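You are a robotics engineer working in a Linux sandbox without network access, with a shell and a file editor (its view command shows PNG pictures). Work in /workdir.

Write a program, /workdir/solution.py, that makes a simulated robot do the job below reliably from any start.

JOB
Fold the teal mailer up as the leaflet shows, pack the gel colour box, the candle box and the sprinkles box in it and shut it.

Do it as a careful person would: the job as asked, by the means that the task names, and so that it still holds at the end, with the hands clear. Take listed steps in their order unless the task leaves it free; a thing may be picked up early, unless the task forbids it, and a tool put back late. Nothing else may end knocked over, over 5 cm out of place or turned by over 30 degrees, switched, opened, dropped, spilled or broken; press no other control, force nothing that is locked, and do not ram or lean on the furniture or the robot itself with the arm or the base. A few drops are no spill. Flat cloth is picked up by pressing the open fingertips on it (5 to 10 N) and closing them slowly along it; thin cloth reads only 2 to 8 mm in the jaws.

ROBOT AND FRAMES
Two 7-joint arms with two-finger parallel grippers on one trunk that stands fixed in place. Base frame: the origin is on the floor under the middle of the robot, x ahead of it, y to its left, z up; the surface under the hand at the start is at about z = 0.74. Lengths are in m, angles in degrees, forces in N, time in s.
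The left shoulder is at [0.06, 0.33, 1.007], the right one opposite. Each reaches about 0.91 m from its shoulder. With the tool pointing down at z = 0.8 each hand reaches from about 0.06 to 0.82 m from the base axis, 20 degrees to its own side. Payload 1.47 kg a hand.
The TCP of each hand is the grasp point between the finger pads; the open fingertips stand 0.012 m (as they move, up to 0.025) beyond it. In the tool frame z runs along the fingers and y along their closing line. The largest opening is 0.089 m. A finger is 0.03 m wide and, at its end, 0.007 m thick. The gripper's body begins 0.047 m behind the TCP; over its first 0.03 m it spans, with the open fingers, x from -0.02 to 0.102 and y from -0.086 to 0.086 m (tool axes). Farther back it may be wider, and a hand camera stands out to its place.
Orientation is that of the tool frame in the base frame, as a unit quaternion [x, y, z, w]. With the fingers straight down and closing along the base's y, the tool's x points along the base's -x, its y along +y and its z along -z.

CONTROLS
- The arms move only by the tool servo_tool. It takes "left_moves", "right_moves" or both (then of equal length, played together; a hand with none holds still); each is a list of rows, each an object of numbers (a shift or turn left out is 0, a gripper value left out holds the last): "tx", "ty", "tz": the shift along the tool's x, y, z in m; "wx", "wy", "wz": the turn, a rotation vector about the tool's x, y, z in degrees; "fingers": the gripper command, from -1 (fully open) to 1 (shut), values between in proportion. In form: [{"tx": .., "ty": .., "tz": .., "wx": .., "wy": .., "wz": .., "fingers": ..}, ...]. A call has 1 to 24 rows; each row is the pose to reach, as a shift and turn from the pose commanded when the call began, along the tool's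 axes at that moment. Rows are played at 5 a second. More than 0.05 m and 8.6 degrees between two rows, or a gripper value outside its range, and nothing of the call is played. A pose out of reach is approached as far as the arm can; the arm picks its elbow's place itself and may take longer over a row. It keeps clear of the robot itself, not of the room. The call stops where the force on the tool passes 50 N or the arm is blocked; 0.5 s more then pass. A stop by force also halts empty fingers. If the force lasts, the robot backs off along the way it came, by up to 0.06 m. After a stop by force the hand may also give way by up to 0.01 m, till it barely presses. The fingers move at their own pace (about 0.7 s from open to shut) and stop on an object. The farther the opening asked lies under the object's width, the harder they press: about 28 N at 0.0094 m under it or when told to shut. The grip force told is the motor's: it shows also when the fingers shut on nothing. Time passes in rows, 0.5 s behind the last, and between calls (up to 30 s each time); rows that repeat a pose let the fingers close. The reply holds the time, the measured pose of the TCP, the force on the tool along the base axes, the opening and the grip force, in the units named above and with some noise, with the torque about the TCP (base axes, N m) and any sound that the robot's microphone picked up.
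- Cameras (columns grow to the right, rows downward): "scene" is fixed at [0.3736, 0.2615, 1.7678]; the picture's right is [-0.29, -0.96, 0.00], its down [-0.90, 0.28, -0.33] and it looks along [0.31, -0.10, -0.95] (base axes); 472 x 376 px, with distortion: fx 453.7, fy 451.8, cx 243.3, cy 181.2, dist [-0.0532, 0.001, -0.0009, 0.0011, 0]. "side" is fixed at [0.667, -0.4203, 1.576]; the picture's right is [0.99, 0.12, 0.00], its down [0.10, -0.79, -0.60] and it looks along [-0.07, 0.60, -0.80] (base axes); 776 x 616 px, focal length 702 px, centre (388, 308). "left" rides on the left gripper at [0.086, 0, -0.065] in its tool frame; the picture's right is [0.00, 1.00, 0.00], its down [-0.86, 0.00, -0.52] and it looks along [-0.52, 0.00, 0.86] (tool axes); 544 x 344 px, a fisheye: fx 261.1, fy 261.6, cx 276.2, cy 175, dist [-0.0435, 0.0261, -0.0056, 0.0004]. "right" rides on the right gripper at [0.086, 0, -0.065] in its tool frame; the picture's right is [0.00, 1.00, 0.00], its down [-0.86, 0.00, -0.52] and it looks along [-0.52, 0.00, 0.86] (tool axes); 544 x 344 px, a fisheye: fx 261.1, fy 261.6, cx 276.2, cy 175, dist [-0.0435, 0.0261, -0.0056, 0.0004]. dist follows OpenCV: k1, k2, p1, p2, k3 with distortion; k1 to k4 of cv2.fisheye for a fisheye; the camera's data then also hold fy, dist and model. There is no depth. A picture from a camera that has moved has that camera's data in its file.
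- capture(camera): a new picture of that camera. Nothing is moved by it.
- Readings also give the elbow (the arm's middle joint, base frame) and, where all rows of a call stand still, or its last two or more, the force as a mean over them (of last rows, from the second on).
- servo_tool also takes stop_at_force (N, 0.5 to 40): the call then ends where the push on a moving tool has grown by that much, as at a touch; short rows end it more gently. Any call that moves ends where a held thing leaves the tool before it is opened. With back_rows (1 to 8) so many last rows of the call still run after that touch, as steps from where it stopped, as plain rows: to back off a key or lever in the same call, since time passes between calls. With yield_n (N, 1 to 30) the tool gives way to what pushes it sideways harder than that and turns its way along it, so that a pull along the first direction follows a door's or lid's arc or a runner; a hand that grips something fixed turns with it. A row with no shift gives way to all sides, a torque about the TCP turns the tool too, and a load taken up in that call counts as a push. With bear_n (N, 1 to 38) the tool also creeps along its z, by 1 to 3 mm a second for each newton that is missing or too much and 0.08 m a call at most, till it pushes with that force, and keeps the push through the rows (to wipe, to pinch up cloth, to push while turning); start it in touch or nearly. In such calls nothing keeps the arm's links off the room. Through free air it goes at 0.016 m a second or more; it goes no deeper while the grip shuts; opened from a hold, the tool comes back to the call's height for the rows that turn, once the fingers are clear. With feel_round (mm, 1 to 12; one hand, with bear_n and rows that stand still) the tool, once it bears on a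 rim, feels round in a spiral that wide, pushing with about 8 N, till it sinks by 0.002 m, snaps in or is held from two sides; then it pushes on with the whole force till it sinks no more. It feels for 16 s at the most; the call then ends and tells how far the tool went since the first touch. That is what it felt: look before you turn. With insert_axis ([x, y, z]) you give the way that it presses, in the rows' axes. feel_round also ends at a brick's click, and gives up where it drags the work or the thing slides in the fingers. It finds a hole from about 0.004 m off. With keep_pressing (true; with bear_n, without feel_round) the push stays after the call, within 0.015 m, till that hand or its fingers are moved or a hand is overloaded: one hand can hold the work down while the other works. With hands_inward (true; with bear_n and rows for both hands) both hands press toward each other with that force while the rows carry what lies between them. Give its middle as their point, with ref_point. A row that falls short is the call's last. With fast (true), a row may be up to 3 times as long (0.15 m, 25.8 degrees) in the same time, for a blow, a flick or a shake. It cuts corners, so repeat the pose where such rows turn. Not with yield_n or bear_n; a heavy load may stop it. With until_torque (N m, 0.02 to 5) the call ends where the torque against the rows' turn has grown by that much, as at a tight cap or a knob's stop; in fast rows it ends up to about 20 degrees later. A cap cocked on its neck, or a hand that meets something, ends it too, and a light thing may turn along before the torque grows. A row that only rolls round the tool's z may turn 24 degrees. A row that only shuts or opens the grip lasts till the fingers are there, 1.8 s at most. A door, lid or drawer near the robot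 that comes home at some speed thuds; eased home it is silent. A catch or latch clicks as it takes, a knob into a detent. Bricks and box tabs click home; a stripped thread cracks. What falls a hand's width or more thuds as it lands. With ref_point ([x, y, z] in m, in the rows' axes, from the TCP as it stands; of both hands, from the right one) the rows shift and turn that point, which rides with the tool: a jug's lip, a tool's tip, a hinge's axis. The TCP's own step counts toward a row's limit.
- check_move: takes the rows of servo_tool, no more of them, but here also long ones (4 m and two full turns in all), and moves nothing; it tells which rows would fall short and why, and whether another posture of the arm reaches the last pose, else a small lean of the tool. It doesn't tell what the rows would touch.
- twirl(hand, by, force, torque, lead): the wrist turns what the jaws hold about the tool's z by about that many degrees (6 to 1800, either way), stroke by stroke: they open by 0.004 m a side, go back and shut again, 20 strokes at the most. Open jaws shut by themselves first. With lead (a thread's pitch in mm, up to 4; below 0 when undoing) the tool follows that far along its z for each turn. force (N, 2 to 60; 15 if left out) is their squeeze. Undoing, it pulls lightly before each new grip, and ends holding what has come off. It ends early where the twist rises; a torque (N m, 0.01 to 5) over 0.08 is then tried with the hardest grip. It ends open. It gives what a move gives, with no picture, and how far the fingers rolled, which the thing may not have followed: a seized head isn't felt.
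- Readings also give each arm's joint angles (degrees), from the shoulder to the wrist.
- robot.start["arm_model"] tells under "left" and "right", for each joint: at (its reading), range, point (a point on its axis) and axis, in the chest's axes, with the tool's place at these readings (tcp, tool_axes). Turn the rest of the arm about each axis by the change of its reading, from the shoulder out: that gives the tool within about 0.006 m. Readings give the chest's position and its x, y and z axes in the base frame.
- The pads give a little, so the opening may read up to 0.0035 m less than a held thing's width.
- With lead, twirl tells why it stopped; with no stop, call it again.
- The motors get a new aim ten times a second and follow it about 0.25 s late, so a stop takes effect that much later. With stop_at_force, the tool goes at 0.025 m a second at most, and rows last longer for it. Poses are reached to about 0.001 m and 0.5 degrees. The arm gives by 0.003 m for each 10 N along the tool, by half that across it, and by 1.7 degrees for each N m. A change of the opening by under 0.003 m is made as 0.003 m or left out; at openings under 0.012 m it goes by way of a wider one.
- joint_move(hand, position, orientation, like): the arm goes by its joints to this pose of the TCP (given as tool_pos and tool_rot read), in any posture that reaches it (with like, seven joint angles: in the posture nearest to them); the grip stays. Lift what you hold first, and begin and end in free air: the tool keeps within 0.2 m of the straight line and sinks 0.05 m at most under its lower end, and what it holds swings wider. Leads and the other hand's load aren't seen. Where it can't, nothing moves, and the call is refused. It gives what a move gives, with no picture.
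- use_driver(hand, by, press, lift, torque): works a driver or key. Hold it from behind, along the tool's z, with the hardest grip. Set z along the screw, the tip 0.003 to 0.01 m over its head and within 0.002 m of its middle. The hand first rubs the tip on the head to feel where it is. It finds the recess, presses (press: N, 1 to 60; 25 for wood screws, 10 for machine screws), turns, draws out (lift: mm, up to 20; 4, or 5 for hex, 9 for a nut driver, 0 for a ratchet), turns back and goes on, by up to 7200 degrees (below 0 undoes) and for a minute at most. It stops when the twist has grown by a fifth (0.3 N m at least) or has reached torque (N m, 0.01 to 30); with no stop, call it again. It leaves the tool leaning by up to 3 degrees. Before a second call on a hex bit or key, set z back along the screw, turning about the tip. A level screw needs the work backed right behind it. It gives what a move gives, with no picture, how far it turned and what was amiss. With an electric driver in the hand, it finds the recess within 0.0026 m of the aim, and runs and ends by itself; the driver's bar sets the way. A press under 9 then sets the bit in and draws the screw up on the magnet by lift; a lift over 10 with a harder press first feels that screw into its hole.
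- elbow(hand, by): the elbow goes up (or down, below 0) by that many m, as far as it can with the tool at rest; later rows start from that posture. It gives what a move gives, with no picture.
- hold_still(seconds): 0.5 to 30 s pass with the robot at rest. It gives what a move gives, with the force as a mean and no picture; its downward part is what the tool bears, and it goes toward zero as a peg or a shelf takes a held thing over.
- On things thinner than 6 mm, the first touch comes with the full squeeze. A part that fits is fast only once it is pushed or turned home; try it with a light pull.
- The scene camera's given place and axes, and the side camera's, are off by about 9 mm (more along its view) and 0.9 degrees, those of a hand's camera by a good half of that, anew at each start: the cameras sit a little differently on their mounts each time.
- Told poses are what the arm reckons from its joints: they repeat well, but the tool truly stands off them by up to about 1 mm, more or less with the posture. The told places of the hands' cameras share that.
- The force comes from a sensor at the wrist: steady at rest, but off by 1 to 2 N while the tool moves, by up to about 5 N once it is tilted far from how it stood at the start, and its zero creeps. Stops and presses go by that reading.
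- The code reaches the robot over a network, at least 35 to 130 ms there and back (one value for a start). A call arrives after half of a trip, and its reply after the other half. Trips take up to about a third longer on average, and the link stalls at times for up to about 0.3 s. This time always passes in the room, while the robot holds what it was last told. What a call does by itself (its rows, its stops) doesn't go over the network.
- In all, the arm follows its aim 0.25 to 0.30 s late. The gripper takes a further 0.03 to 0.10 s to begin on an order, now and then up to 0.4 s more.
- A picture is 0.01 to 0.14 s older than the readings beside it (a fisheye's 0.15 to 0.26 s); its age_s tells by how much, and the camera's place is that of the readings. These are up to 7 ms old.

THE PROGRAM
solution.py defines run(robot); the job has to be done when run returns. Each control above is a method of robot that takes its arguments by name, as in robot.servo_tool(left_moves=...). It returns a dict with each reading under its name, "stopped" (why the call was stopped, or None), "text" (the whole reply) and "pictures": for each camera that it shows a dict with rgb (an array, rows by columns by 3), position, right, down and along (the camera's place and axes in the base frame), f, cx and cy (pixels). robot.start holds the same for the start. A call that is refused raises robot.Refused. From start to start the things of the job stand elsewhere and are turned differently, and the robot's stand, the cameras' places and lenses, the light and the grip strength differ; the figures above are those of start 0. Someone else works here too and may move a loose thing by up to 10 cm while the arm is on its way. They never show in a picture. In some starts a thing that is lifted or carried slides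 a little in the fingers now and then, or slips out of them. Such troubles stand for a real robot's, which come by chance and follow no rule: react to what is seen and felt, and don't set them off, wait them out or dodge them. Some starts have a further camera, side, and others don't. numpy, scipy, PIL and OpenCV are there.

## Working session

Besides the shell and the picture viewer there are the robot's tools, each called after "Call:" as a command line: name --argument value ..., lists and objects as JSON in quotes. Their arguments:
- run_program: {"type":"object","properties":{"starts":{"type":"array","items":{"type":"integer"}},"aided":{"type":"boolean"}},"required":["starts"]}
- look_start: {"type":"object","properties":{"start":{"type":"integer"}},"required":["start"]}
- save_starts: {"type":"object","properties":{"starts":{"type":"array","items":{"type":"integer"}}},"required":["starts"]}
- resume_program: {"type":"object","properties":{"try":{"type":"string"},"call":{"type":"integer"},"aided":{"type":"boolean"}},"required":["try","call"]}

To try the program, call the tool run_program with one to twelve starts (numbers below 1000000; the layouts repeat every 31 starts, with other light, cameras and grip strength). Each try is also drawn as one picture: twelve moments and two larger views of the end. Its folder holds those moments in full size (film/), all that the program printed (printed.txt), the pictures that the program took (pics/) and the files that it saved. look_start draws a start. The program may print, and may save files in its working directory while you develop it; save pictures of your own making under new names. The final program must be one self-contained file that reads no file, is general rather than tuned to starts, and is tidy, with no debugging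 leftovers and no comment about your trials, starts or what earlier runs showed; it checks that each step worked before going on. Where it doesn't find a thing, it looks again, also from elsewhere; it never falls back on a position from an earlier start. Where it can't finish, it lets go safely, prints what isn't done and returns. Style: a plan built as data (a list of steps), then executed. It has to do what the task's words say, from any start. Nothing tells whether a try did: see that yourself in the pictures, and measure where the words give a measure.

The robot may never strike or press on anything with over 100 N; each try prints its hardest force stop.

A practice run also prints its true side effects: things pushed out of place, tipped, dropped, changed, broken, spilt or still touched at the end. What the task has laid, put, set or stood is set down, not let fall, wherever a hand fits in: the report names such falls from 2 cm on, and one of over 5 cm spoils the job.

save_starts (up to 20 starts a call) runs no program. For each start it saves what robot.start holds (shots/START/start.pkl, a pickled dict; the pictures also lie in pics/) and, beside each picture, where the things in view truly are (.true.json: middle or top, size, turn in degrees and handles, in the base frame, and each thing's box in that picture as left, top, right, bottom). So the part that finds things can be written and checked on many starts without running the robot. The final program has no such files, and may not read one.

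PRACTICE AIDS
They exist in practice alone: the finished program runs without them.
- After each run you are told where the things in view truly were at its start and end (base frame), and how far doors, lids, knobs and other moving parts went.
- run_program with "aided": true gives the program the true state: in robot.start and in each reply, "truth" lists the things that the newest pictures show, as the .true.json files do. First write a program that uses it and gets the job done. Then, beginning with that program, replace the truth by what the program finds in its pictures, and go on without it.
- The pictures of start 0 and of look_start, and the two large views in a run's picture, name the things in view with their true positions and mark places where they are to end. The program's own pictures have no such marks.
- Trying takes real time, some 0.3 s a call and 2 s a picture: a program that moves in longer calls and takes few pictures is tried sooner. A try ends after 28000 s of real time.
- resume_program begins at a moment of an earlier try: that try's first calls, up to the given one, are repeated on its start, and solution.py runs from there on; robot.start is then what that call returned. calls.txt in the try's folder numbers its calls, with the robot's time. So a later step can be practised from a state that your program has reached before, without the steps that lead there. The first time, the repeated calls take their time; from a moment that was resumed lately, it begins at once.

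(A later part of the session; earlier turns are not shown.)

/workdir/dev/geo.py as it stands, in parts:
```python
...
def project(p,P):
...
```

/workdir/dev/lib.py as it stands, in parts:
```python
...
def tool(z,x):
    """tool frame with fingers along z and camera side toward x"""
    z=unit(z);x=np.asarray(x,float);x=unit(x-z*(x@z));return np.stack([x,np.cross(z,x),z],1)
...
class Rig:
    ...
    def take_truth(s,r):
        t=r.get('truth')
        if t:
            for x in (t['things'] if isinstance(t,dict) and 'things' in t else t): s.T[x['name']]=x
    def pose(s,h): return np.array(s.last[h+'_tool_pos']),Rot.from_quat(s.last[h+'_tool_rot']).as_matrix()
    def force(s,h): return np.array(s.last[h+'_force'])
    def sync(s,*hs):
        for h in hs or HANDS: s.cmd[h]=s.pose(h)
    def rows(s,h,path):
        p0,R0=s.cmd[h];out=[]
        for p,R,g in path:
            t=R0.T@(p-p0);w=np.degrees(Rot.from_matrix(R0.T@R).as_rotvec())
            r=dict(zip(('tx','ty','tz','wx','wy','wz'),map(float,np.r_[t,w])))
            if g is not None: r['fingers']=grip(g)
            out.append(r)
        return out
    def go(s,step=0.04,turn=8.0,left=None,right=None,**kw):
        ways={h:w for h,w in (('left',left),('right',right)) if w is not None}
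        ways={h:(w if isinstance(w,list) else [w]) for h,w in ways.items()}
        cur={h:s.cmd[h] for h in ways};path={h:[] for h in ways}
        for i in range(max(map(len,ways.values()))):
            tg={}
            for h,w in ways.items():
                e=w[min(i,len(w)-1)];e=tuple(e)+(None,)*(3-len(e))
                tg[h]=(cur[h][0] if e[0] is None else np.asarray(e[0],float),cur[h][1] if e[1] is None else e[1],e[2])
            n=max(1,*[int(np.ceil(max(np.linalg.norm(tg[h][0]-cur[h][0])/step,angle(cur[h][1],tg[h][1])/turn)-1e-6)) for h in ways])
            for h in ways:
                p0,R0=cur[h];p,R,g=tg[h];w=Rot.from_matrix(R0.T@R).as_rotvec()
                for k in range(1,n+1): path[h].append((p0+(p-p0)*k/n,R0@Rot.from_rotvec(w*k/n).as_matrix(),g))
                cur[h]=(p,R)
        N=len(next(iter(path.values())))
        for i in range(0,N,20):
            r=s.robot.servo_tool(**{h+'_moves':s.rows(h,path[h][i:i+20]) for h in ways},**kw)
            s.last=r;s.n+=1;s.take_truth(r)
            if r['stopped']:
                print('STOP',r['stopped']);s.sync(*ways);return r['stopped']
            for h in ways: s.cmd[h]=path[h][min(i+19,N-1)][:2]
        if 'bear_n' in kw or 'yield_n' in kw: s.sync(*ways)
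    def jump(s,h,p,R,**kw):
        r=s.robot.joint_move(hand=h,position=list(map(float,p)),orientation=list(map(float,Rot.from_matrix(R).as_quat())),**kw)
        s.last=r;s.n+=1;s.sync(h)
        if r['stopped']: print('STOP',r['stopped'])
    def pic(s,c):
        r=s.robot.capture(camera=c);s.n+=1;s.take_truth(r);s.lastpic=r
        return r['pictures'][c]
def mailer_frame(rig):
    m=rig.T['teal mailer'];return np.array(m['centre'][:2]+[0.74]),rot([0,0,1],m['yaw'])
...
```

View /workdir/runs/003_start14/film.png

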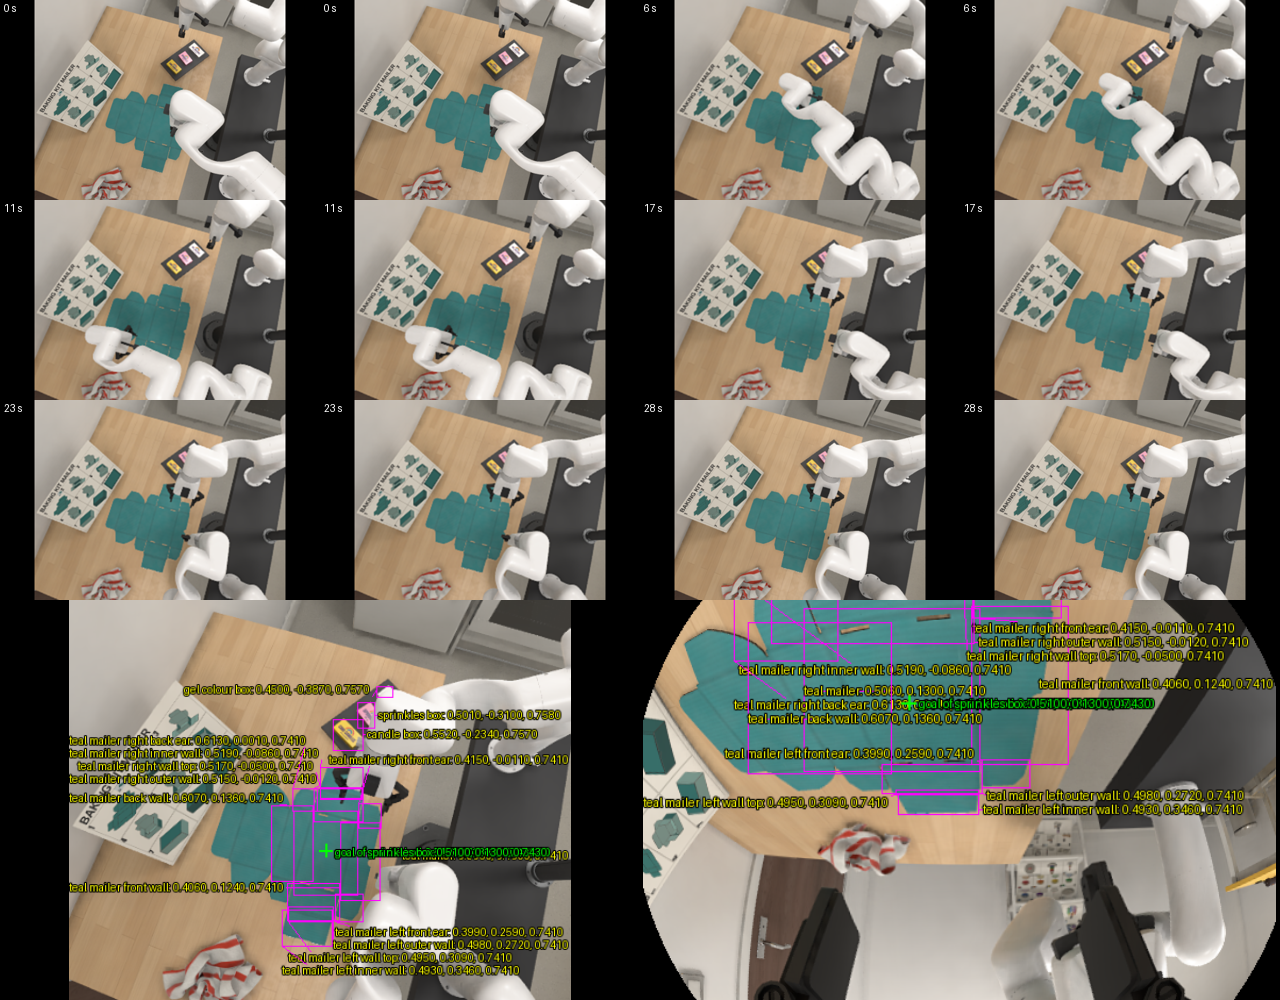

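```bash
cd /workdir/dev; cat > e1.py <<'E'
def run(robot):
    rig=Rig(robot);c,M=mailer_frame(rig)
    P={}
    D=tool([0,0,-1],[-1,0,0])
    V=tool([-0.52,0,-0.86],[-1,0,0])
    H=tool([0,0.86,-0.52],[0,0,-1]) 
    rig.go(left=([0.42,0.12,0.95],D))
    rig.jump('right',np.array([0.42,-0.12,1.0])-H@[0.086,0,-0.065],H)
    for j,x in enumerate([[-1,0,0],[0,1,0]]):
        L=tool([0,0,-1],x)
        rig.go(left=([0.42,0.12,0.95],L,0.089))
        for w in (0.089,0.04,0.0):
            rig.go(left=[(None,None,w)]*2)
            P['g%d_%d'%(j,w*1000)]=dict(rig.pic('right'),L=rig.pose('left'))
    pickle.dump(P,open('P.pkl','wb'))
    r=robot.check_move(left_moves=rig.rows('left',[(np.array([0.7,0.13,0.97]),V,None)]));print(r['text'],[k for k in r])
    rig.go(left=([0.7,0.13,0.97],V));print([l for l in rig.last['text'].split('\n') if not l.startswith(('right','chest'))],rig.last['stopped'])
E
./mk e1.py
```

```text
(no output)
```

Call:
run_program --starts '[14]' --aided true

```text
start 14: the program ran to its end; ended at 20 s after 18 calls; force stops 0; side effects: none; picture: runs/004_start14/film.png
truly, at the start (base frame, m): teal mailer middle [0.506, 0.13, 0.741], turned -87.0 degrees; gel colour box middle [0.45, -0.387, 0.757], turned 148.0 degrees; teal mailer inside top [0.51, 0.13, 0.743], turned -87.0 degrees; candle box middle [0.552, -0.234, 0.757], turned 149.0 degrees; sprinkles box middle [0.501, -0.31, 0.758], turned 142.0 degrees; black slate board middle [0.501, -0.31, 0.744], turned 146.0 degrees; teal mailer front wall middle [0.406, 0.124, 0.741], turned to 0.0 degrees (shut 90.0, open 0.0); teal mailer right front ear middle [0.415, -0.011, 0.741], turned to -0.0 degrees (shut 90.0, open 0.0); teal mailer right outer wall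 middle [0.515, -0.012, 0.741], turned to 0.0 degrees (shut 90.0, open 0.0); teal mailer back wall middle [0.607, 0.136, 0.741], turned to -0.0 degrees (shut 90.0, open 0.0); teal mailer left front ear middle [0.399, 0.259, 0.741], turned to -0.0 degrees (shut 90.0, open 0.0); teal mailer right wall top middle [0.517, -0.05, 0.741], turned to 0.0 degrees (shut 90.0, open 0.0); teal mailer left outer wall middle [0.498, 0.272, 0.741], turned to 0.0 degrees (shut 90.0, open 0.0); teal mailer right back ear middle [0.613, 0.001, 0.741], turned to 0.0 degrees (shut 90.0, open 0.0); teal mailer right inner wall middle [0.519, -0.086, 0.741], turned to 0.0 degrees (shut 90.0, open 0.0); teal mailer left wall top middle [0.495, 0.309, 0.741], turned to 0.0 degrees (shut 90.0, open 0.0)
truly, at the end (base frame, m): teal mailer middle [0.506, 0.13, 0.741], turned -87.0 degrees; gel colour box middle [0.45, -0.387, 0.757], turned 148.0 degrees; teal mailer inside top [0.51, 0.13, 0.743], turned -87.0 degrees; candle box middle [0.552, -0.234, 0.757], turned 149.0 degrees; sprinkles box middle [0.501, -0.31, 0.758], turned 142.0 degrees; teal mailer back wall middle [0.607, 0.136, 0.741], turned to -0.0 degrees (shut 90.0, open 0.0); teal mailer lid middle [0.705, 0.142, 0.741], turned to 0.0 degrees (shut 90.0, open 0.0); teal mailer left back ear middle [0.597, 0.271, 0.741], turned to 0.0 degrees (shut 90.0, open 0.0); teal mailer right back ear middle [0.613, 0.001, 0.741], turned to 0.0 degrees (shut 90.0, open 0.0); teal mailer left lid wing middle [0.699, 0.264, 0.741], turned to 0.0 degrees (shut 90.0, open 0.0); teal mailer right lid wing middle [0.714, 0.02, 0.741], turned to 0.0 degrees (shut 90.0, open 0.0); teal mailer left outer wall middle [0.498, 0.272, 0.741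], turned to 0.0 degrees (shut 90.0, open 0.0); teal mailer right outer wall middle [0.515, -0.012, 0.741], turned to 0.0 degrees (shut 90.0, open 0.0); teal mailer tuck flap middle [0.8, 0.148, 0.741], turned to -0.0 degrees (shut 90.0, open 0.0); teal mailer left wall top middle [0.495, 0.309, 0.741], turned to 0.0 degrees (shut 90.0, open 0.0); teal mailer right front ear middle [0.415, -0.011, 0.741], turned to -0.0 degrees (shut 90.0, open 0.0)
truly, parts that move: teal mailer front wall turns from 90 (shut) to 0 (open) degrees: 0 at the start, 0 to 0 on the way, 0 at the end; teal mailer right front ear turns from 90 (shut) to 0 (open) degrees: -0 at the start, -0 to -0 on the way, -0 at the end; teal mailer right outer wall turns from 90 (shut) to 0 (open) degrees: 0 at the start, 0 to 0 on the way, 0 at the end; teal mailer back wall turns from 90 (shut) to 0 (open) degrees: -0 at the start, -0 to -0 on the way, -0 at the end; teal mailer left front ear turns from 90 (shut) to 0 (open) degrees: -0 at the start, -0 to -0 on the way, -0 at the end; teal mailer right wall top turns from 90 (shut) to 0 (open) degrees: 0 at the start, 0 to 0 on the way, 0 at the end; teal mailer left outer wall turns from 90 (shut) to 0 (open) degrees: 0 at the start, 0 to 0 on the way, 0 at the end; teal mailer right back ear turns from 90 (shut) to 0 (open) degrees: 0 at the start, 0 to 0 on the way, 0 at the end
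left hand would fall short: row 1 (row 1: joint 1 at its end (1 is at the shoulder); short by 0.089 m and 30.0 degrees; no clear posture reaches the last pose from here) ['stopped', 'text', 'left hand would fall short', 'truth', 'pictures']
['clock: 20.3', 'left_tool_pos: [0.6094, 0.1472, 0.9641]', 'left_tool_rot: [0.197, 0.96, -0.012, -0.197]', 'left_force: [0.0, -0.1, 0.1]', 'left_ft_torque: [0.01, -0.01, -0.01]', 'left_grip_width: 0.0', 'left_grasp_force: 22.5', 'left_joint angles: [176.1, -74.8, -75.1, 36.5, -79.7, 130.9, -162.3]', 'left_elbow: [0.342, 0.2989, 1.0971]', 'left hand out of reach, approached as far as the arm can: row 9 (row 9: joint 1 at its end (1 is at the shoulder); short by 0.019 m and 6.0 degrees)', "left joints allow a turn about the tool's z of: [10.0, -340.0]"] None
```

```bash
cd /workdir/dev; python3 - <<'E'
import pickle
from geo import *
P=pickle.load(open('../runs/004_start14/P.pkl','rb'))
ims=[]
for k,p in P.items():
    o,R=p['L'];j=int(k[1])
    A,Z=np.meshgrid(np.arange(-0.10,0.14,0.0004),np.arange(-0.2,0.04,0.0004))
    pts=o+A.reshape(-1,1)*R[:,j]+Z.reshape(-1,1)*R[:,2]
    uv=project(p,pts).astype(np.float32)
    im=cv2.remap(p['rgb'][:,:,::-1],uv[:,0].reshape(A.shape),uv[:,1].reshape(A.shape),cv2.INTER_CUBIC)
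    im=(255*(im/255.)**0.6).astype(np.uint8)
    for v in range(-100,140,20):
        x=int((v+100)/0.4);cv2.line(im,(x,0),(x,600),(0,0,255) if v==0 else (255,160,0),1);cv2.putText(im,str(v),(x+2,595),0,0.35,(0,0,255))
    for v in range(-200,40,20):
        x=int((v+200)/0.4);cv2.line(im,(0,x),(600,x),(0,0,255) if v==0 else (255,160,0),1);cv2.putText(im,str(v),(0,x-2),0,0.35,(0,0,255))
    ims.append(im)
cv2.imwrite('../v/a.png',np.vstack([np.hstack(ims[:3]),np.hstack(ims[3:])]))
E
```

```text
(no output)
```

View /workdir/v/a.png

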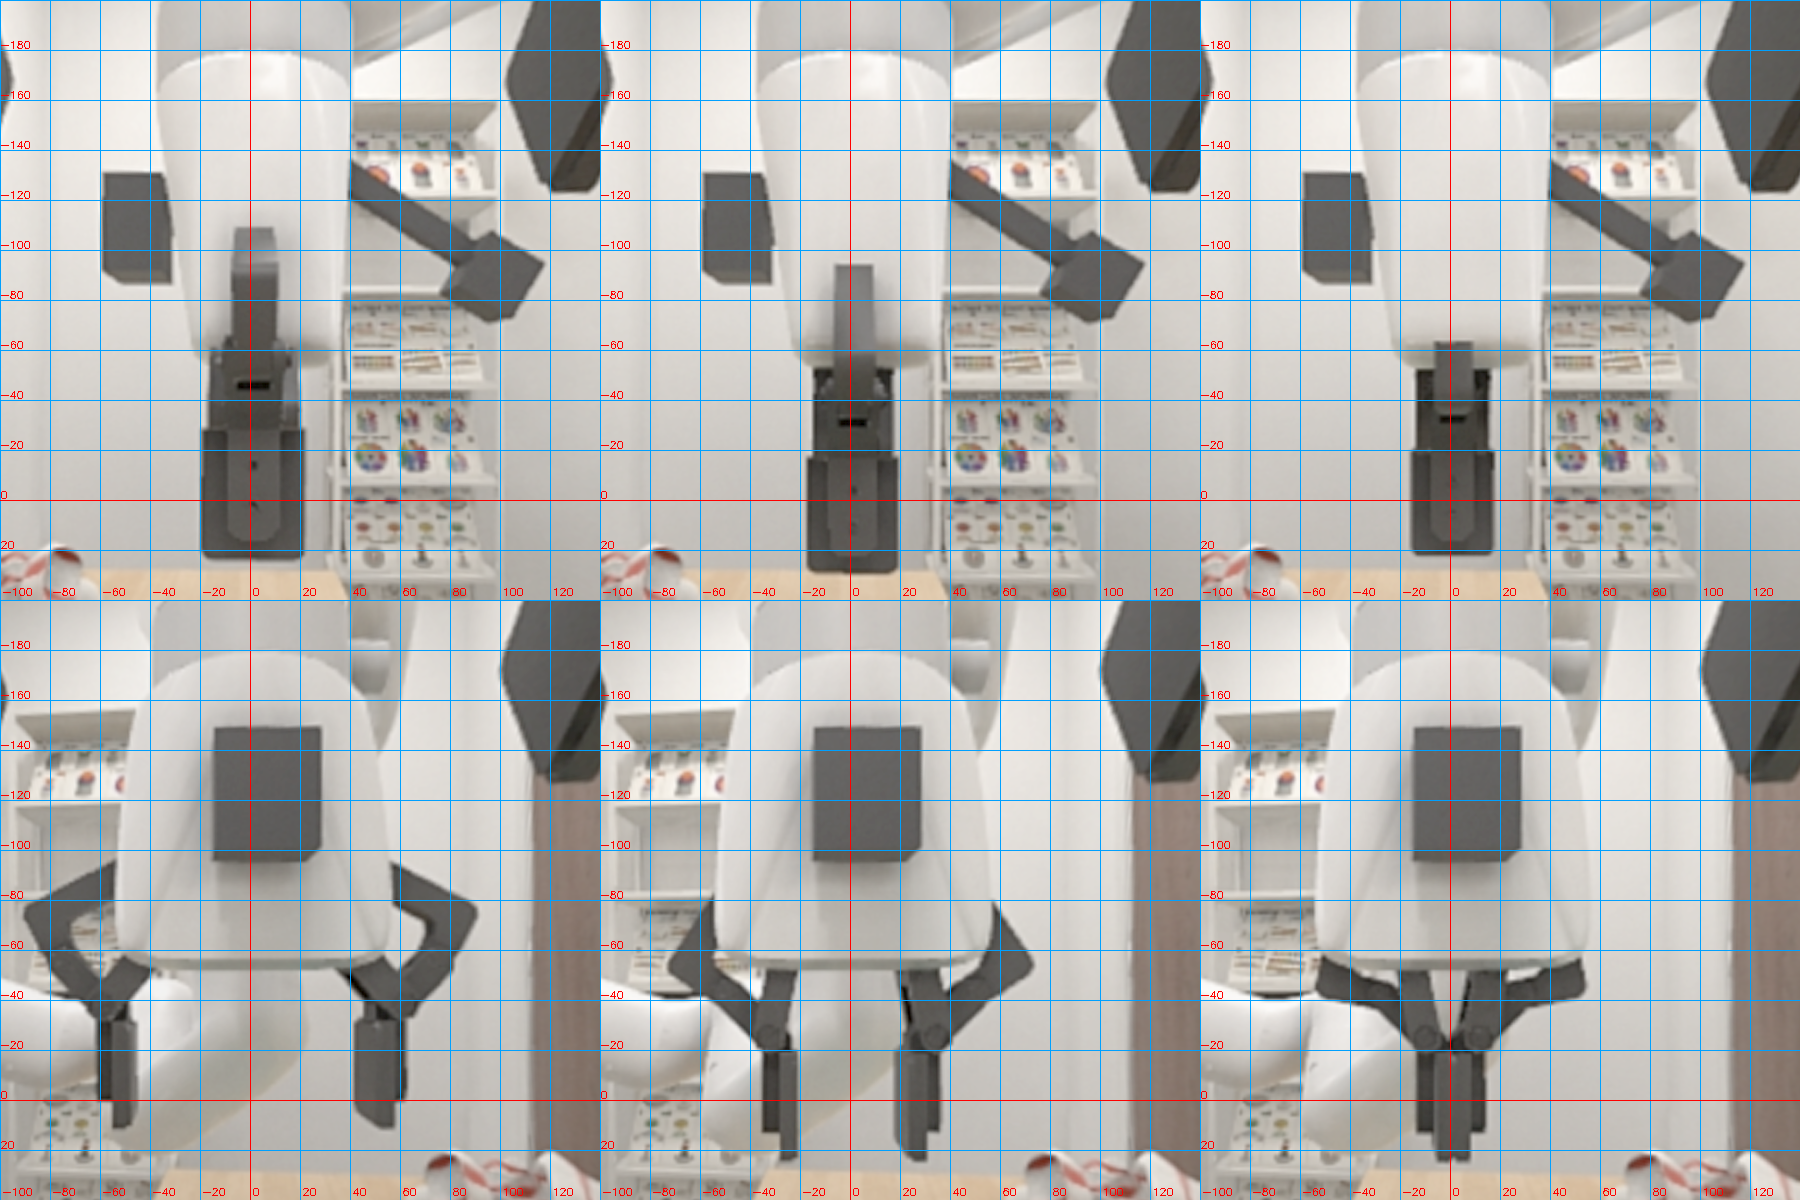

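```bash
cd /workdir/dev; python3 - <<'E'
s=open('lib.py').read()
s=s.replace("""            for h in ways: s.cmd[h]=path[h][min(i+19,N-1)][:2]
""","""            for h in ways: s.cmd[h]=path[h][min(i+19,N-1)][:2]
            short=[l for l in r['text'].split('\\n') if 'short' in l]
            if short:
                print('SHORT',short);s.sync(*ways);return 'short'
""")
s+='''
def tipz(w): return 0.012-0.04204+np.sqrt(0.055**2-(w/2-0.009)**2)
def at(point,R,w,side=0,x=0.0,back=0.0,out=0.0):
    """pose that puts the inner tip edge of finger `side` at point"""
    return (np.asarray(point,float)-R@[x,side*(w/2+out),tipz(w)-back],R,w)
def state(rig,*names):
    m=rig.T['teal mailer']
    return '#%d m%s y%s t%s '%(rig.n,m['centre'],m['yaw'],m['tilt'])+' '.join('%s=%s'%(''.join(w[0] for w in n.split()),rig.T.get('teal mailer '+n,{}).get('now')) for n in names)+' FL%s FR%s'%(rig.last['left_force'],rig.last['right_force'])
'''
open('lib.py','w').write(s)
E
cat > e2.py <<'E'
def run(robot):
    rig=Rig(robot);c,M=mailer_frame(rig)
    W=lambda *p:c+M@np.array(p)
    X,Y,Z=M.T
    L=tool(-Z+0.35*X,-X)
    R=tool(-Z+0.09*Y,X)
    sd=-1 if R[:,1]@Y>0 else 1
    rig.jump('left',*at(W(-0.07,0.02,0.15),L,0)[:2])
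    rig.jump('right',*at(W(0.06,-0.145,0.15),R,0.089,sd)[:2])
    print(rig.last['left_joint angles'],rig.last['right_joint angles'])
    rig.go(left=at(W(-0.07,0.02,0.015),L,0),right=at(W(0.06,-0.145,0.006),R,0.089,sd))
    rig.go(left=[(None,None)]*8,bear_n=20,keep_pressing=True)
    print(state(rig),rig.pose('left')[0])
    def tip():
        p,Q=rig.pose('right');return M.T@(p+Q@[0,sd*0.0445,0.012]-c)
    rig.go(right=at(W(0.06,-0.145,-0.004),R,0.089,sd),step=0.001,stop_at_force=3)
    print(state(rig),tip())
    z=tip()[2]+0.0008
    rig.go(right=at(W(0.06,-0.145,z),R,0.089,sd))
    print(state(rig),tip())
    rig.go(right=at(W(0.06,-0.128,z),R,0.089,sd),step=0.001,stop_at_force=4)
    print(state(rig,'front wall'),tip())
    r=-tip()[1]-0.0665-0.0003
    def arc(a,r): 
        a=np.radians(a);return at(W(0.06,-0.0665-r*np.cos(a),z+r*np.sin(a)),R,0.089,sd)
    for a in range(0,50,10):
        rig.go(right=[arc(a+k,r) for k in (2.5,5,7.5,10)])
        print(a+10,state(rig,'front wall'),tip())
    rig.pic('side');print(state(rig,'front wall'))
    h=0.04
    for a in (60,75,90,105,120,135):
        y=-0.0665-h/np.tan(np.radians(a))-0.0015 if a>=90 else -0.0665-0.068*np.cos(np.radians(a))
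        rig.go(right=at(W(0.06,y,h),R,0.089,sd),step=0.005)
        print(a,state(rig,'front wall'),tip())
        rig.go(right=at(W(0.06,-0.14,h),R,0.089,sd),step=0.01)
        print('  rel',state(rig,'front wall'))
    for t in (2,10,30):
        rig.take_truth(robot.hold_still(seconds=t));print(t,state(rig,'front wall'))
    rig.pic('side')
E
./mk e2.py
```

```text
(no output)
```

Call:
run_program --starts '[14]' --aided true

```text
start 14: the program ran to its end; ended at 105 s after 30 calls; force stops 0; side effects: prize box is still touched; picture: runs/005_start14/film.png
truly, at the start (base frame, m): teal mailer middle [0.506, 0.13, 0.741], turned -87.0 degrees; gel colour box middle [0.45, -0.387, 0.757], turned 148.0 degrees; teal mailer inside top [0.51, 0.13, 0.743], turned -87.0 degrees; candle box middle [0.552, -0.234, 0.757], turned 149.0 degrees; sprinkles box middle [0.501, -0.31, 0.758], turned 142.0 degrees; black slate board middle [0.501, -0.31, 0.744], turned 146.0 degrees; teal mailer front wall middle [0.406, 0.124, 0.741], turned to 0.0 degrees (shut 90.0, open 0.0); teal mailer right front ear middle [0.415, -0.011, 0.741], turned to -0.0 degrees (shut 90.0, open 0.0); teal mailer right outer wall middle [0.515, -0.012, 0.741], turned to 0.0 degrees (shut 90.0, open 0.0); teal mailer back wall middle [0.607, 0.136, 0.741], turned to -0.0 degrees (shut 90.0, open 0.0); teal mailer left front ear middle [0.399, 0.259, 0.741], turned to -0.0 degrees (shut 90.0, open 0.0); teal mailer right wall top middle [0.517, -0.05, 0.741], turned to 0.0 degrees (shut 90.0, open 0.0); teal mailer left outer wall middle [0.498, 0.272, 0.741], turned to 0.0 degrees (shut 90.0, open 0.0); teal mailer right back ear middle [0.613, 0.001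, 0.741], turned to 0.0 degrees (shut 90.0, open 0.0); teal mailer right inner wall middle [0.519, -0.086, 0.741], turned to 0.0 degrees (shut 90.0, open 0.0); teal mailer left wall top middle [0.495, 0.309, 0.741], turned to 0.0 degrees (shut 90.0, open 0.0)
truly, at the end (base frame, m): teal mailer middle [0.51, 0.128, 0.741], turned -87.0 degrees; gel colour box middle [0.45, -0.387, 0.757], turned 148.0 degrees; teal mailer inside top [0.514, 0.128, 0.743], turned -87.0 degrees; candle box middle [0.552, -0.234, 0.757], turned 149.0 degrees; sprinkles box middle [0.501, -0.31, 0.758], turned 142.0 degrees; teal mailer left outer wall middle [0.502, 0.27, 0.742], turned to 0.0 degrees (shut 90.0, open 0.0); teal mailer front wall middle [0.41, 0.122, 0.742], turned to 0.0 degrees (shut 90.0, open 0.0); teal mailer right front ear middle [0.418, -0.012, 0.742], turned to -0.0 degrees (shut 90.0, open 0.0); teal mailer left back ear middle [0.601, 0.268, 0.742], turned to 0.0 degrees (shut 90.0, open 0.0); teal mailer left wall top middle [0.5, 0.307, 0.742], turned to -0.0 degrees (shut 90.0, open 0.0); teal mailer back wall middle [0.61, 0.134, 0.741], turned to 0.0 degrees (shut 90.0, open 0.0); teal mailer left front ear middle [0.403, 0.257, 0.742], turned to 0.0 degrees (shut 90.0, open 0.0); teal mailer right outer wall middle [0.518, -0.014, 0.742], turned to -0.0 degrees (shut 90.0, open 0.0); teal mailer left inner wall middle [0.497, 0.344, 0.742], turned to -0.0 degrees (shut 90.0, open 0.0); teal mailer right wall top middle [0.52, -0.052, 0.742], turned to -0.0 degrees (shut 90.0, open 0.0); teal mailer left lid wing middle [0.703, 0.262, 0.741], turned to 0.0 degrees (shut 90.0, open 0.0)
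truly, parts that move: teal mailer front wall turns from 90 (shut) to 0 (open) degrees: 0 at the start, 0 to 0.1 on the way, 0 at the end; teal mailer right front ear turns from 90 (shut) to 0 (open) degrees: -0 at the start, -0 to -0 on the way, -0 at the end; teal mailer right outer wall turns from 90 (shut) to 0 (open) degrees: 0 at the start, 0 to 0 on the way, -0 at the end; teal mailer back wall turns from 90 (shut) to 0 (open) degrees: -0 at the start, -0 to -0 on the way, 0 at the end; teal mailer left front ear turns from 90 (shut) to 0 (open) degrees: -0 at the start, -0 to -0 on the way, 0 at the end; teal mailer right wall top turns from 90 (shut) to 0 (open) degrees: 0 at the start, 0 to 0 on the way, -0 at the end; teal mailer left outer wall turns from 90 (shut) to 0 (open) degrees: 0 at the start, 0 to 0 on the way, 0 at the end; teal mailer right back ear turns from 90 (shut) to 0 (open) degrees: 0 at the start, 0 to 0 on the way, 0 at the end
0.0003]
#6 m[0.508, 0.129, 0.741] y-87.0 t0  FL[-6.2, 4.7, 18.6] FR[0.0, 0.3, 0.2] [ 0.0606 -0.1453  0.0005]
STOP stopped in row 17 (right hand): the force on the tool changed by as much as was asked; the commanded pose now lies on the row's line, as far along as the tool got
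#7 m[0.508, 0.129, 0.741] y-87.0 t0 fw=0.0 FL[-6.4, 3.7, 20.1] FR[-0.3, -0.3, 2.6] [ 0.0599 -0.1303  0.0026]
10 #8 m[0.508, 0.129, 0.741] y-87.0 t0 fw=0.0 FL[-6.5, 3.6, 20.2] FR[0.2, 0.5, 0.3] [ 0.0603 -0.1301  0.0106]
20 #9 m[0.508, 0.129, 0.741] y-87.0 t0 fw=0.0 FL[-6.5, 3.6, 20.1] FR[-0.2, -0.2, 0.1] [ 0.0602 -0.1268  0.0218]
30 #10 m[0.509, 0.129, 0.741] y-87.0 t0 fw=0.0 FL[-6.3, 3.5, 20.1] FR[-0.4, -0.1, -0.1] [ 0.0602 -0.1227  0.0312]
40 #11 m[0.509, 0.129, 0.741] y-87.0 t0 fw=0.0 FL[-5.9, 3.4, 19.6] FR[-0.3, 0.4, -0.1] [ 0.0604 -0.1164  0.0404]
50 #12 m[0.509, 0.129, 0.741] y-87.0 t0 fw=0.0 FL[-6.3, 3.4, 20.0] FR[0.1, 0.2, 0.2] [ 0.0606 -0.1081  0.048 ]
#13 m[0.509, 0.129, 0.741] y-87.0 t0 fw=0.0 FL[-6.3, 3.4, 20.0] FR[0.1, 0.2, 0.2]
60 #14 m[0.509, 0.129, 0.741] y-87.0 t0 fw=0.0 FL[-6.3, 3.5, 20.6] FR[-0.3, 0.3, -0.6] [ 0.0601 -0.1009  0.0381]
  rel #15 m[0.509, 0.129, 0.741] y-87.0 t0 fw=0.0 FL[-5.7, 3.2, 19.6] FR[-0.3, -0.2, 0.1]
75 #16 m[0.509, 0.129, 0.741] y-87.0 t0 fw=0.0 FL[-5.8, 3.2, 19.7] FR[-0.1, -0.2, 0.5] [ 0.06   -0.0853  0.0381]
  rel #17 m[0.509, 0.129, 0.741] y-87.0 t0 fw=0.0 FL[-5.8, 3.3, 19.8] FR[-0.2, 0.1, 0.3]
90 #18 m[0.509, 0.129, 0.741] y-87.0 t0 fw=0.0 FL[-5.6, 3.3, 19.6] FR[-0.2, 0.2, 0.3] [ 0.0597 -0.0686  0.0384]
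  rel #19 m[0.509, 0.129, 0.741] y-87.0 t0 fw=0.0 FL[-5.3, 3.1, 19.5] FR[0.0, 0.3, 0.2]
105 #20 m[0.509, 0.129, 0.741] y-87.0 t0 fw=0.0 FL[-5.3, 3.2, 19.7] FR[-0.4, 0.2, 0.2] [ 0.0597 -0.058   0.0384]
  rel #21 m[0.509, 0.129, 0.741] y-87.0 t0 fw=0.0 FL[-5.0, 3.0, 19.1] FR[0.2, 0.4, 0.0]
120 #22 m[0.509, 0.128, 0.741] y-87.0 t0 fw=0.0 FL[-4.7, 2.9, 19.0] FR[-0.2, -0.4, 0.0] [ 0.0593 -0.0454  0.0383]
  rel #23 m[0.509, 0.128, 0.741] y-87.0 t0 fw=0.0 FL[-4.6, 2.9, 18.5] FR[-0.3, 0.3, 0.1]
135 #25 m[0.509, 0.128, 0.741] y-87.0 t0 fw=0.0 FL[-4.6, 2.7, 19.1] FR[-0.2, 0.5, -0.1] [ 0.0599 -0.0286  0.0389]
  rel #26 m[0.509, 0.128, 0.741] y-87.0 t0 fw=0.0 FL[-4.6, 3.7, 18.9] FR[-0.2, 0.6, -0.1]
2 #26 m[0.509, 0.128, 0.741] y-87.0 t0 fw=0.0 FL[-4.6, 3.7, 18.9] FR[-0.2, 0.6, -0.1]
10 #26 m[0.509, 0.128, 0.741] y-87.0 t0 fw=0.0 FL[-4.6, 3.7, 18.9] FR[-0.2, 0.6, -0.1]
30 #26 m[0.51, 0.128, 0.741] y-87.0 t0 fw=0.0 FL[-4.6, 3.7, 18.9] FR[-0.2, 0.6, -0.1]
```

```bash
cd /workdir/runs/005_start14; head -8 printed.txt; cat calls.txt | head -12
```

```text
[12.8, 2.8, -5.4, 125.1, 25.2, 51.2, 84.4] [-69.5, -26.7, 112.6, 112.7, 25.8, 55.1, 118.3]
#4 m[0.508, 0.129, 0.741] y-87.0 t0  FL[-6.5, 4.8, 18.7] FR[-0.1, 0.4, 0.2] [0.5237 0.2061 0.7705]
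STOP stopped in row 8 (right hand): the force on the tool changed by as much as was asked; the commanded pose now lies on the row's line, as far along as the tool got
#5 m[0.508, 0.129, 0.741] y-87.0 t0  FL[-6.2, 4.6, 18.6] FR[-0.2, 0.1, 0.7] [ 0.0606 -0.1449  0.0003]
#6 m[0.508, 0.129, 0.741] y-87.0 t0  FL[-6.2, 4.7, 18.6] FR[0.0, 0.3, 0.2] [ 0.0606 -0.1453  0.0005]
STOP stopped in row 17 (right hand): the force on the tool changed by as much as was asked; the commanded pose now lies on the row's line, as far along as the tool got
#7 m[0.508, 0.129, 0.741] y-87.0 t0 fw=0.0 FL[-6.4, 3.7, 20.1] FR[-0.3, -0.3, 2.6] [ 0.0599 -0.1303  0.0026]
10 #8 m[0.508, 0.129, 0.741] y-87.0 t0 fw=0.0 FL[-6.5, 3.6, 20.2] FR[0.2, 0.5, 0.3] [ 0.0603 -0.1301  0.0106]
1 5.4 s joint_move
2 7.0 s joint_move
3 8.4 s servo_tool
4 10.6 s servo_tool
5 12.8 s servo_tool
6 13.6 s servo_tool
7 17.5 s servo_tool
8 19.1 s servo_tool
9 20.5 s servo_tool
10 21.9 s servo_tool
11 23.4 s servo_tool
12 24.8 s servo_tool
```

```bash
cd /workdir/dev; cat >> lib.py <<'E'
LOG=open('log.txt','w')
def print(*a):
    LOG.write(' '.join(map(str,a))+'\n');LOG.flush()
E
sed -i "s/print('STOP',r\['stopped'\]);s.sync/print('STOP',r['stopped'][:75]);s.sync/" lib.py
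cat > last <<'E'
#!/bin/bash
ls -d /workdir/runs/*/ | sort -V | tail -${1:-1}
E
chmod +x last
cat > e2.py <<'E'
def run(robot):
    rig=Rig(robot);c,M=mailer_frame(rig)
    W=lambda *p:c+M@np.array(p)
    X,Y,Z=M.T
    L=tool(-Z,-X)
    R=tool(-Z+0.09*Y,X)
    sd=-1 if R[:,1]@Y>0 else 1
    rig.jump('left',*at(W(-0.08,0.02,0.15),L,0)[:2])
    rig.jump('right',*at(W(0.07,-0.145,0.15),R,0.089,sd)[:2])
    rig.go(left=at(W(-0.08,0.02,0.01),L,0))
    rig.go(left=at(W(-0.08,0.02,-0.003),L,0),step=0.002)
    print(state(rig),rig.pose('left')[0][2]-0.74-tipz(0))
    def tip():
        p,Q=rig.pose('right');return M.T@(p+Q@[0,sd*0.0445,0.012]-c)*1000
    for tilt in (0.07,0.25):
        R=tool(-Z+tilt*Y,X)
        rig.go(right=at(W(0.07,-0.142,0.008),R,0.089,sd))
        for z in np.arange(0.0035,-0.003,-0.0005):
            rig.go(right=[at(W(0.07,-0.142,z),R,0.089,sd)]*3)
            print('z %.1f'%(z*1000),M.T@rig.force('right'),tip())
            if rig.force('right')[2]>1.5: break
        z+=0.0005
        for y in np.arange(-0.137,-0.129,0.0005):
            rig.go(right=[at(W(0.07,y,z),R,0.089,sd)]*3)
            print('y %.1f'%(y*1000),M.T@rig.force('right'),tip(),rig.last['right_grip_width'],state(rig,'front wall')[:45])
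        rig.go(right=at(W(0.07,y,0.01),R,0.089,sd))
E
./mk e2.py
```

```text
(no output)
```

Call:
run_program --starts '[14]' --aided true

```text
start 14: the program ran to its end; ended at 79 s after 59 calls; force stops 0; side effects: prize box is still touched; picture: runs/006_start14/film.png
truly, at the start (base frame, m): teal mailer middle [0.506, 0.13, 0.741], turned -87.0 degrees; gel colour box middle [0.45, -0.387, 0.757], turned 148.0 degrees; teal mailer inside top [0.51, 0.13, 0.743], turned -87.0 degrees; candle box middle [0.552, -0.234, 0.757], turned 149.0 degrees; sprinkles box middle [0.501, -0.31, 0.758], turned 142.0 degrees; black slate board middle [0.501, -0.31, 0.744], turned 146.0 degrees; teal mailer front wall middle [0.406, 0.124, 0.741], turned to 0.0 degrees (shut 90.0, open 0.0); teal mailer right front ear middle [0.415, -0.011, 0.741], turned to -0.0 degrees (shut 90.0, open 0.0); teal mailer right outer wall middle [0.515, -0.012, 0.741], turned to 0.0 degrees (shut 90.0, open 0.0); teal mailer back wall middle [0.607, 0.136, 0.741], turned to -0.0 degrees (shut 90.0, open 0.0); teal mailer left front ear middle [0.399, 0.259, 0.741], turned to -0.0 degrees (shut 90.0, open 0.0); teal mailer right wall top middle [0.517, -0.05, 0.741], turned to 0.0 degrees (shut 90.0, open 0.0); teal mailer left outer wall middle [0.498, 0.272, 0.741], turned to 0.0 degrees (shut 90.0, open 0.0); teal mailer right back ear middle [0.613, 0.001, 0.741], turned to 0.0 degrees (shut 90.0, open 0.0); teal mailer right inner wall middle [0.519, -0.086, 0.741], turned to 0.0 degrees (shut 90.0, open 0.0); teal mailer left wall top middle [0.495, 0.309, 0.741], turned to 0.0 degrees (shut 90.0, open 0.0)
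truly, at the end (base frame, m): teal mailer middle [0.507, 0.129, 0.741], turned -87.0 degrees; gel colour box middle [0.45, -0.387, 0.757], turned 148.0 degrees; teal mailer inside top [0.511, 0.13, 0.743], turned -87.0 degrees; candle box middle [0.552, -0.234, 0.757], turned 149.0 degrees; sprinkles box middle [0.501, -0.31, 0.758], turned 142.0 degrees; teal mailer left outer wall middle [0.499, 0.272, 0.741], turned to 0.0 degrees (shut 90.0, open 0.0); teal mailer right front ear middle [0.416, -0.011, 0.742], turned to 0.0 degrees (shut 90.0, open 0.0); teal mailer front wall middle [0.407, 0.124, 0.742], turned to 0.0 degrees (shut 90.0, open 0.0); teal mailer left back ear middle [0.599, 0.27, 0.741], turned to 0.0 degrees (shut 90.0, open 0.0); teal mailer left wall top middle [0.497, 0.309, 0.742], turned to -0.0 degrees (shut 90.0, open 0.0); teal mailer back wall middle [0.608, 0.135, 0.741], turned to 0.0 degrees (shut 90.0, open 0.0); teal mailer right outer wall middle [0.516, -0.013, 0.742], turned to 0.0 degrees (shut 90.0, open 0.0); teal mailer left front ear middle [0.4, 0.258, 0.742], turned to 0.0 degrees (shut 90.0, open 0.0); teal mailer left inner wall middle [0.495, 0.346, 0.742], turned to -0.0 degrees (shut 90.0, open 0.0); teal mailer right wall top middle [0.518, -0.05, 0.742], turned to -0.0 degrees (shut 90.0, open 0.0); teal mailer right inner wall middle [0.52, -0.087, 0.742], turned to -0.0 degrees (shut 90.0, open 0.0)
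truly, parts that move: teal mailer front wall turns from 90 (shut) to 0 (open) degrees: 0 at the start, 0 to 0 on the way, 0 at the end; teal mailer right front ear turns from 90 (shut) to 0 (open) degrees: -0 at the start, -0 to -0 on the way, 0 at the end; teal mailer right outer wall turns from 90 (shut) to 0 (open) degrees: 0 at the start, 0 to 0 on the way, 0 at the end; teal mailer back wall turns from 90 (shut) to 0 (open) degrees: -0 at the start, -0 to -0 on the way, 0 at the end; teal mailer left front ear turns from 90 (shut) to 0 (open) degrees: -0 at the start, -0 to -0 on the way, 0 at the end; teal mailer right wall top turns from 90 (shut) to 0 (open) degrees: 0 at the start, 0 to 0 on the way, -0 at the end; teal mailer left outer wall turns from 90 (shut) to 0 (open) degrees: 0 at the start, 0 to 0 on the way, 0 at the end; teal mailer right back ear turns from 90 (shut) to 0 (open) degrees: 0 at the start, 0 to 0 on the way, 0 at the end
```

```bash
cd /workdir/dev; cat $(./last)/log.txt
```

```text
#4 m[0.507, 0.13, 0.741] y-87.0 t0  FL[-3.7, 1.8, 11.9] FR[0.0, 0.4, 0.1] 0.002781360134997881
z 3.5 [-0.3048 -0.0842  0.1   ] [  69.0381 -142.9912    3.5804]
z 3.0 [-0.1945  0.1103  0.    ] [  69.0381 -142.9912    3.5804]
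z 2.5 [-0.1051 -0.0946  0.    ] [  68.8593 -142.5813    2.5804]
z 2.0 [0. 0. 0.] [  68.8593 -142.5813    2.5804]
z 1.5 [-0.1103 -0.1945  0.5   ] [  68.9539 -142.6864    1.6804]
z 1.0 [-0.3101 -0.184   0.1   ] [  68.9539 -142.6864    0.9804]
z 0.5 [-0.4204 -0.3785  0.2   ] [  68.9487 -142.7862    0.9804]
z 0.0 [-0.1051 -0.0946  0.    ] [  68.8803 -142.1818    0.0804]
z -0.5 [-0.5835  0.331   1.8   ] [  68.9229 -142.1256    0.1066]
y -137.0 [-0.3995  0.0209  0.3   ] [  69.2749 -137.2949    0.0835] 0.0889 #15 m[0.507, 0.13, 0.741] y-87.0 t0 fw=0.0 FL
y -136.5 [-0.5255 -0.4731  0.2   ] [  69.2366 -137.2938    0.0804] 0.0889 #16 m[0.507, 0.13, 0.741] y-87.0 t0 fw=0.0 FL
y -136.0 [-0.4047 -0.0789 -0.3   ] [  68.9684 -136.6789    0.4804] 0.0889 #17 m[0.507, 0.13, 0.741] y-87.0 t0 fw=0.0 FL
y -135.5 [-0.3153 -0.2839 -0.2   ] [  68.9736 -136.579     0.4804] 0.0889 #18 m[0.507, 0.13, 0.741] y-87.0 t0 fw=0.0 FL
y -135.0 [-0.2102 -0.1893  0.2   ] [  69.0207 -135.6802    0.4804] 0.0889 #19 m[0.507, 0.13, 0.741] y-87.0 t0 fw=0.0 FL
y -134.5 [-0.1103 -0.1945  0.1   ] [  69.483  -134.5028    0.6804] 0.0889 #20 m[0.507, 0.13, 0.741] y-87.0 t0 fw=0.0 FL
y -134.0 [-0.2154 -0.2891  0.5   ] [  69.4777 -134.6027    0.6804] 0.0889 #21 m[0.507, 0.13, 0.741] y-87.0 t0 fw=0.0 FL
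y -133.5 [-0.1208 -0.3942  0.5   ] [  69.22   -133.7881    0.7804] 0.0889 #22 m[0.507, 0.13, 0.741] y-87.0 t0 fw=0.0 FL
y -133.0 [-0.3205 -0.3838  0.5   ] [  69.22   -133.7881    0.8804] 0.0889 #23 m[0.507, 0.13, 0.741] y-87.0 t0 fw=0.0 FL
y -132.5 [-0.3048 -0.0842  0.6   ] [  69.1568 -133.0838    0.8804] 0.0889 #24 m[0.507, 0.13, 0.741] y-87.0 t0 fw=0.0 FL
y -132.0 [0.  0.  0.9] [  69.1568 -133.0838    0.8804] 0.0889 #25 m[0.507, 0.13, 0.741] y-87.0 t0 fw=0.0 FL
y -131.5 [-0.1784 -1.4927  2.6   ] [  68.7827 -132.6061    1.7035] 0.0889 #26 m[0.507, 0.13, 0.741] y-87.0 t0 fw=-0.0 F
y -131.0 [-0.73   -2.4652  3.2   ] [  68.8171 -132.3282    1.9666] 0.0889 #27 m[0.507, 0.13, 0.741] y-87.0 t0 fw=-0.0 F
y -130.5 [-0.6354 -2.5703  3.3   ] [  68.8171 -132.3282    1.9666] 0.0889 #28 m[0.507, 0.13, 0.741] y-87.0 t0 fw=-0.0 F
y -130.0 [-0.5565 -2.975   3.7   ] [  68.844  -131.4918    2.55  ] 0.0889 #29 m[0.507, 0.13, 0.741] y-87.0 t0 fw=-0.0 F
y -129.5 [-0.2516 -2.8908  3.8   ] [  68.8493 -131.392     2.55  ] 0.0889 #30 m[0.507, 0.13, 0.741] y-87.0 t0 fw=-0.0 F
y -129.0 [ 0.3004 -3.821   5.3   ] [  68.9083 -131.1084    2.4132] 0.0889 #31 m[0.507, 0.13, 0.741] y-87.0 t0 fw=-0.0 F
z 3.5 [-0.205  -0.0894 -0.2   ] [  69.2804 -142.8169    4.0518]
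z 3.0 [-0.2154 -0.2891  0.    ] [  69.3803 -142.8221    4.0518]
z 2.5 [-0.0262 -0.4993  0.6   ] [  69.0332 -141.8026    3.1518]
z 2.0 [-0.1208 -0.3942  0.4   ] [  69.0332 -141.8026    3.1518]
z 1.5 [-0.3101 -0.184   0.6   ] [  69.212  -142.2125    2.5518]
z 1.0 [-0.331  -0.5835  0.5   ] [  69.1069 -142.3071    1.3518]
z 0.5 [-0.4152 -0.2787  0.6   ] [  69.1069 -142.3071    1.4518]
z 0.0 [-0.7832  0.3415  1.7   ] [  68.8863 -142.3016    1.0514]
y -137.0 [-0.1365 -0.6938  0.4   ] [  68.68   -137.0776    1.1518] 0.0889 #42 m[0.507, 0.13, 0.741] y-87.0 t0 fw=0.0 FL
y -136.5 [-0.2468 -0.8883  0.4   ] [  68.7798 -137.0829    1.1518] 0.0889 #43 m[0.507, 0.13, 0.741] y-87.0 t0 fw=0.0 FL
y -136.0 [-0.1417 -0.7937  0.3   ] [  69.3367 -136.0105    1.1518] 0.0889 #44 m[0.507, 0.13, 0.741] y-87.0 t0 fw=0.0 FL
y -135.5 [-0.2364 -0.6886  0.3   ] [  69.4366 -136.0158    1.1518] 0.0889 #45 m[0.507, 0.13, 0.741] y-87.0 t0 fw=0.0 FL
y -135.0 [-0.3415 -0.7832  0.2   ] [  69.5731 -135.322     1.2518] 0.0889 #46 m[0.507, 0.13, 0.741] y-87.0 t0 fw=0.0 FL
y -134.5 [-0.4361 -0.6781  0.5   ] [  69.2155 -134.5021    1.5518] 0.0889 #47 m[0.507, 0.13, 0.741] y-87.0 t0 fw=0.0 FL
y -134.0 [-0.3258 -0.4836  0.4   ] [  69.2155 -134.5021    1.5518] 0.0889 #48 m[0.507, 0.13, 0.741] y-87.0 t0 fw=0.0 FL
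y -133.5 [-0.3362 -0.6833  0.4   ] [  68.9578 -133.6875    1.4518] 0.0889 #49 m[0.507, 0.13, 0.741] y-87.0 t0 fw=0.0 FL
y -133.0 [-0.1365 -0.6938  0.4   ] [  68.9578 -133.6875    1.4518] 0.0889 #50 m[0.507, 0.13, 0.741] y-87.0 t0 fw=0.0 FL
y -132.5 [-0.5255 -0.4731  0.4   ] [  69.3149 -132.6047    1.5518] 0.0889 #51 m[0.507, 0.13, 0.741] y-87.0 t0 fw=0.0 FL
y -132.0 [-0.331  -0.5835  0.4   ] [  69.4148 -132.61      1.5518] 0.0889 #52 m[0.507, 0.13, 0.741] y-87.0 t0 fw=0.0 FL
y -131.5 [-0.1836 -1.5926  0.4   ] [  69.1361 -132.1948    1.6518] 0.0889 #53 m[0.507, 0.13, 0.741] y-87.0 t0 fw=0.0 FL
y -131.0 [ 0.0685 -0.6044  2.2   ] [  69.1043 -130.8914    2.6518] 0.0889 #54 m[0.507, 0.129, 0.741] y-87.0 t0 fw=-0.0 
y -130.5 [ 0.9306 -1.3506  3.5   ] [  68.9779 -130.9795    2.62  ] 0.0889 #55 m[0.507, 0.129, 0.741] y-87.0 t0 fw=-0.0 
y -130.0 [ 1.0357 -1.2559  3.6   ] [  68.9832 -130.8796    2.62  ] 0.0889 #56 m[0.507, 0.129, 0.741] y-87.0 t0 fw=-0.0 
y -129.5 [-0.1099 -2.0971  3.5   ] [  68.9832 -130.8796    2.62  ] 0.0889 #57 m[0.507, 0.129, 0.741] y-87.0 t0 fw=-0.0 
y -129.0 [ 0.5368 -3.1324  3.9   ] [  68.9854 -130.5729    3.0987] 0.0889 #58 m[0.507, 0.129, 0.741] y-87.0 t0 fw=-0.0 
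```

```bash
cd /workdir/dev; cat > e2.py <<'E'
def run(robot):
    rig=Rig(robot);c,M=mailer_frame(rig)
    W=lambda *p:c+M@np.array(p)
    X,Y,Z=M.T
    H=tool([0,0.86,-0.52],[0,0,-1]) 
    rig.go(left=([0.42,0.12,0.95],tool([0,0,-1],[0,1,0]),0.012))
    P={}
    P['own']=dict(rig.pic('left'),L=rig.pose('left'))
    pickle.dump(P,open('P.pkl','wb'))
    L=tool(-Z,-X)
    R=tool(-Z+0.042*Y,X)
    sd=-1 if R[:,1]@Y>0 else 1
    rig.jump('left',*at(W(-0.08,0.02,0.15),L,0)[:2])
    rig.jump('right',*at(W(0.07,-0.145,0.15),R,0.089,sd)[:2])
    def tip():
        p,Q=rig.pose('right');return M.T@(p+Q@[0,sd*0.0445,0.012]-c)*1000
    def rep(t): print(t,(M.T@rig.force('right')).round(1),tip().round(1),state(rig,'front wall').split('FR')[0])
    def mv(y,z,**k):
        rig.go(right=[at(W(0.07,y,z),R,0.089,sd)]*3,**k);rep('%.1f %.1f'%(y*1000,z*1000))
    print('free')
    mv(-0.142,0.008);mv(-0.142,-0.0007,step=0.003)
    mv(-0.128,-0.0007,step=0.002)
    for k in range(1,7): mv(-0.128+0.0015*k,-0.0007+0.0015*k)
    mv(-0.128,0.02)
    c,M=mailer_frame(rig)
    print('held')
    rig.go(left=at(W(-0.08,0.02,0.01),L,0))
    rig.go(left=at(W(-0.08,0.02,-0.003),L,0),step=0.002)
    mv(-0.142,0.008);mv(-0.142,-0.0007,step=0.003)
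    for y in np.arange(-0.136,-0.129,0.0007):
        mv(y,-0.0007)
        if Y@rig.force('right')<-5: break
    for k in range(1,9): 
        h=0.002*k
        mv(y+h*h/2/0.068,-0.0007+h)
E
./mk e2.py
```

```text
(no output)
```

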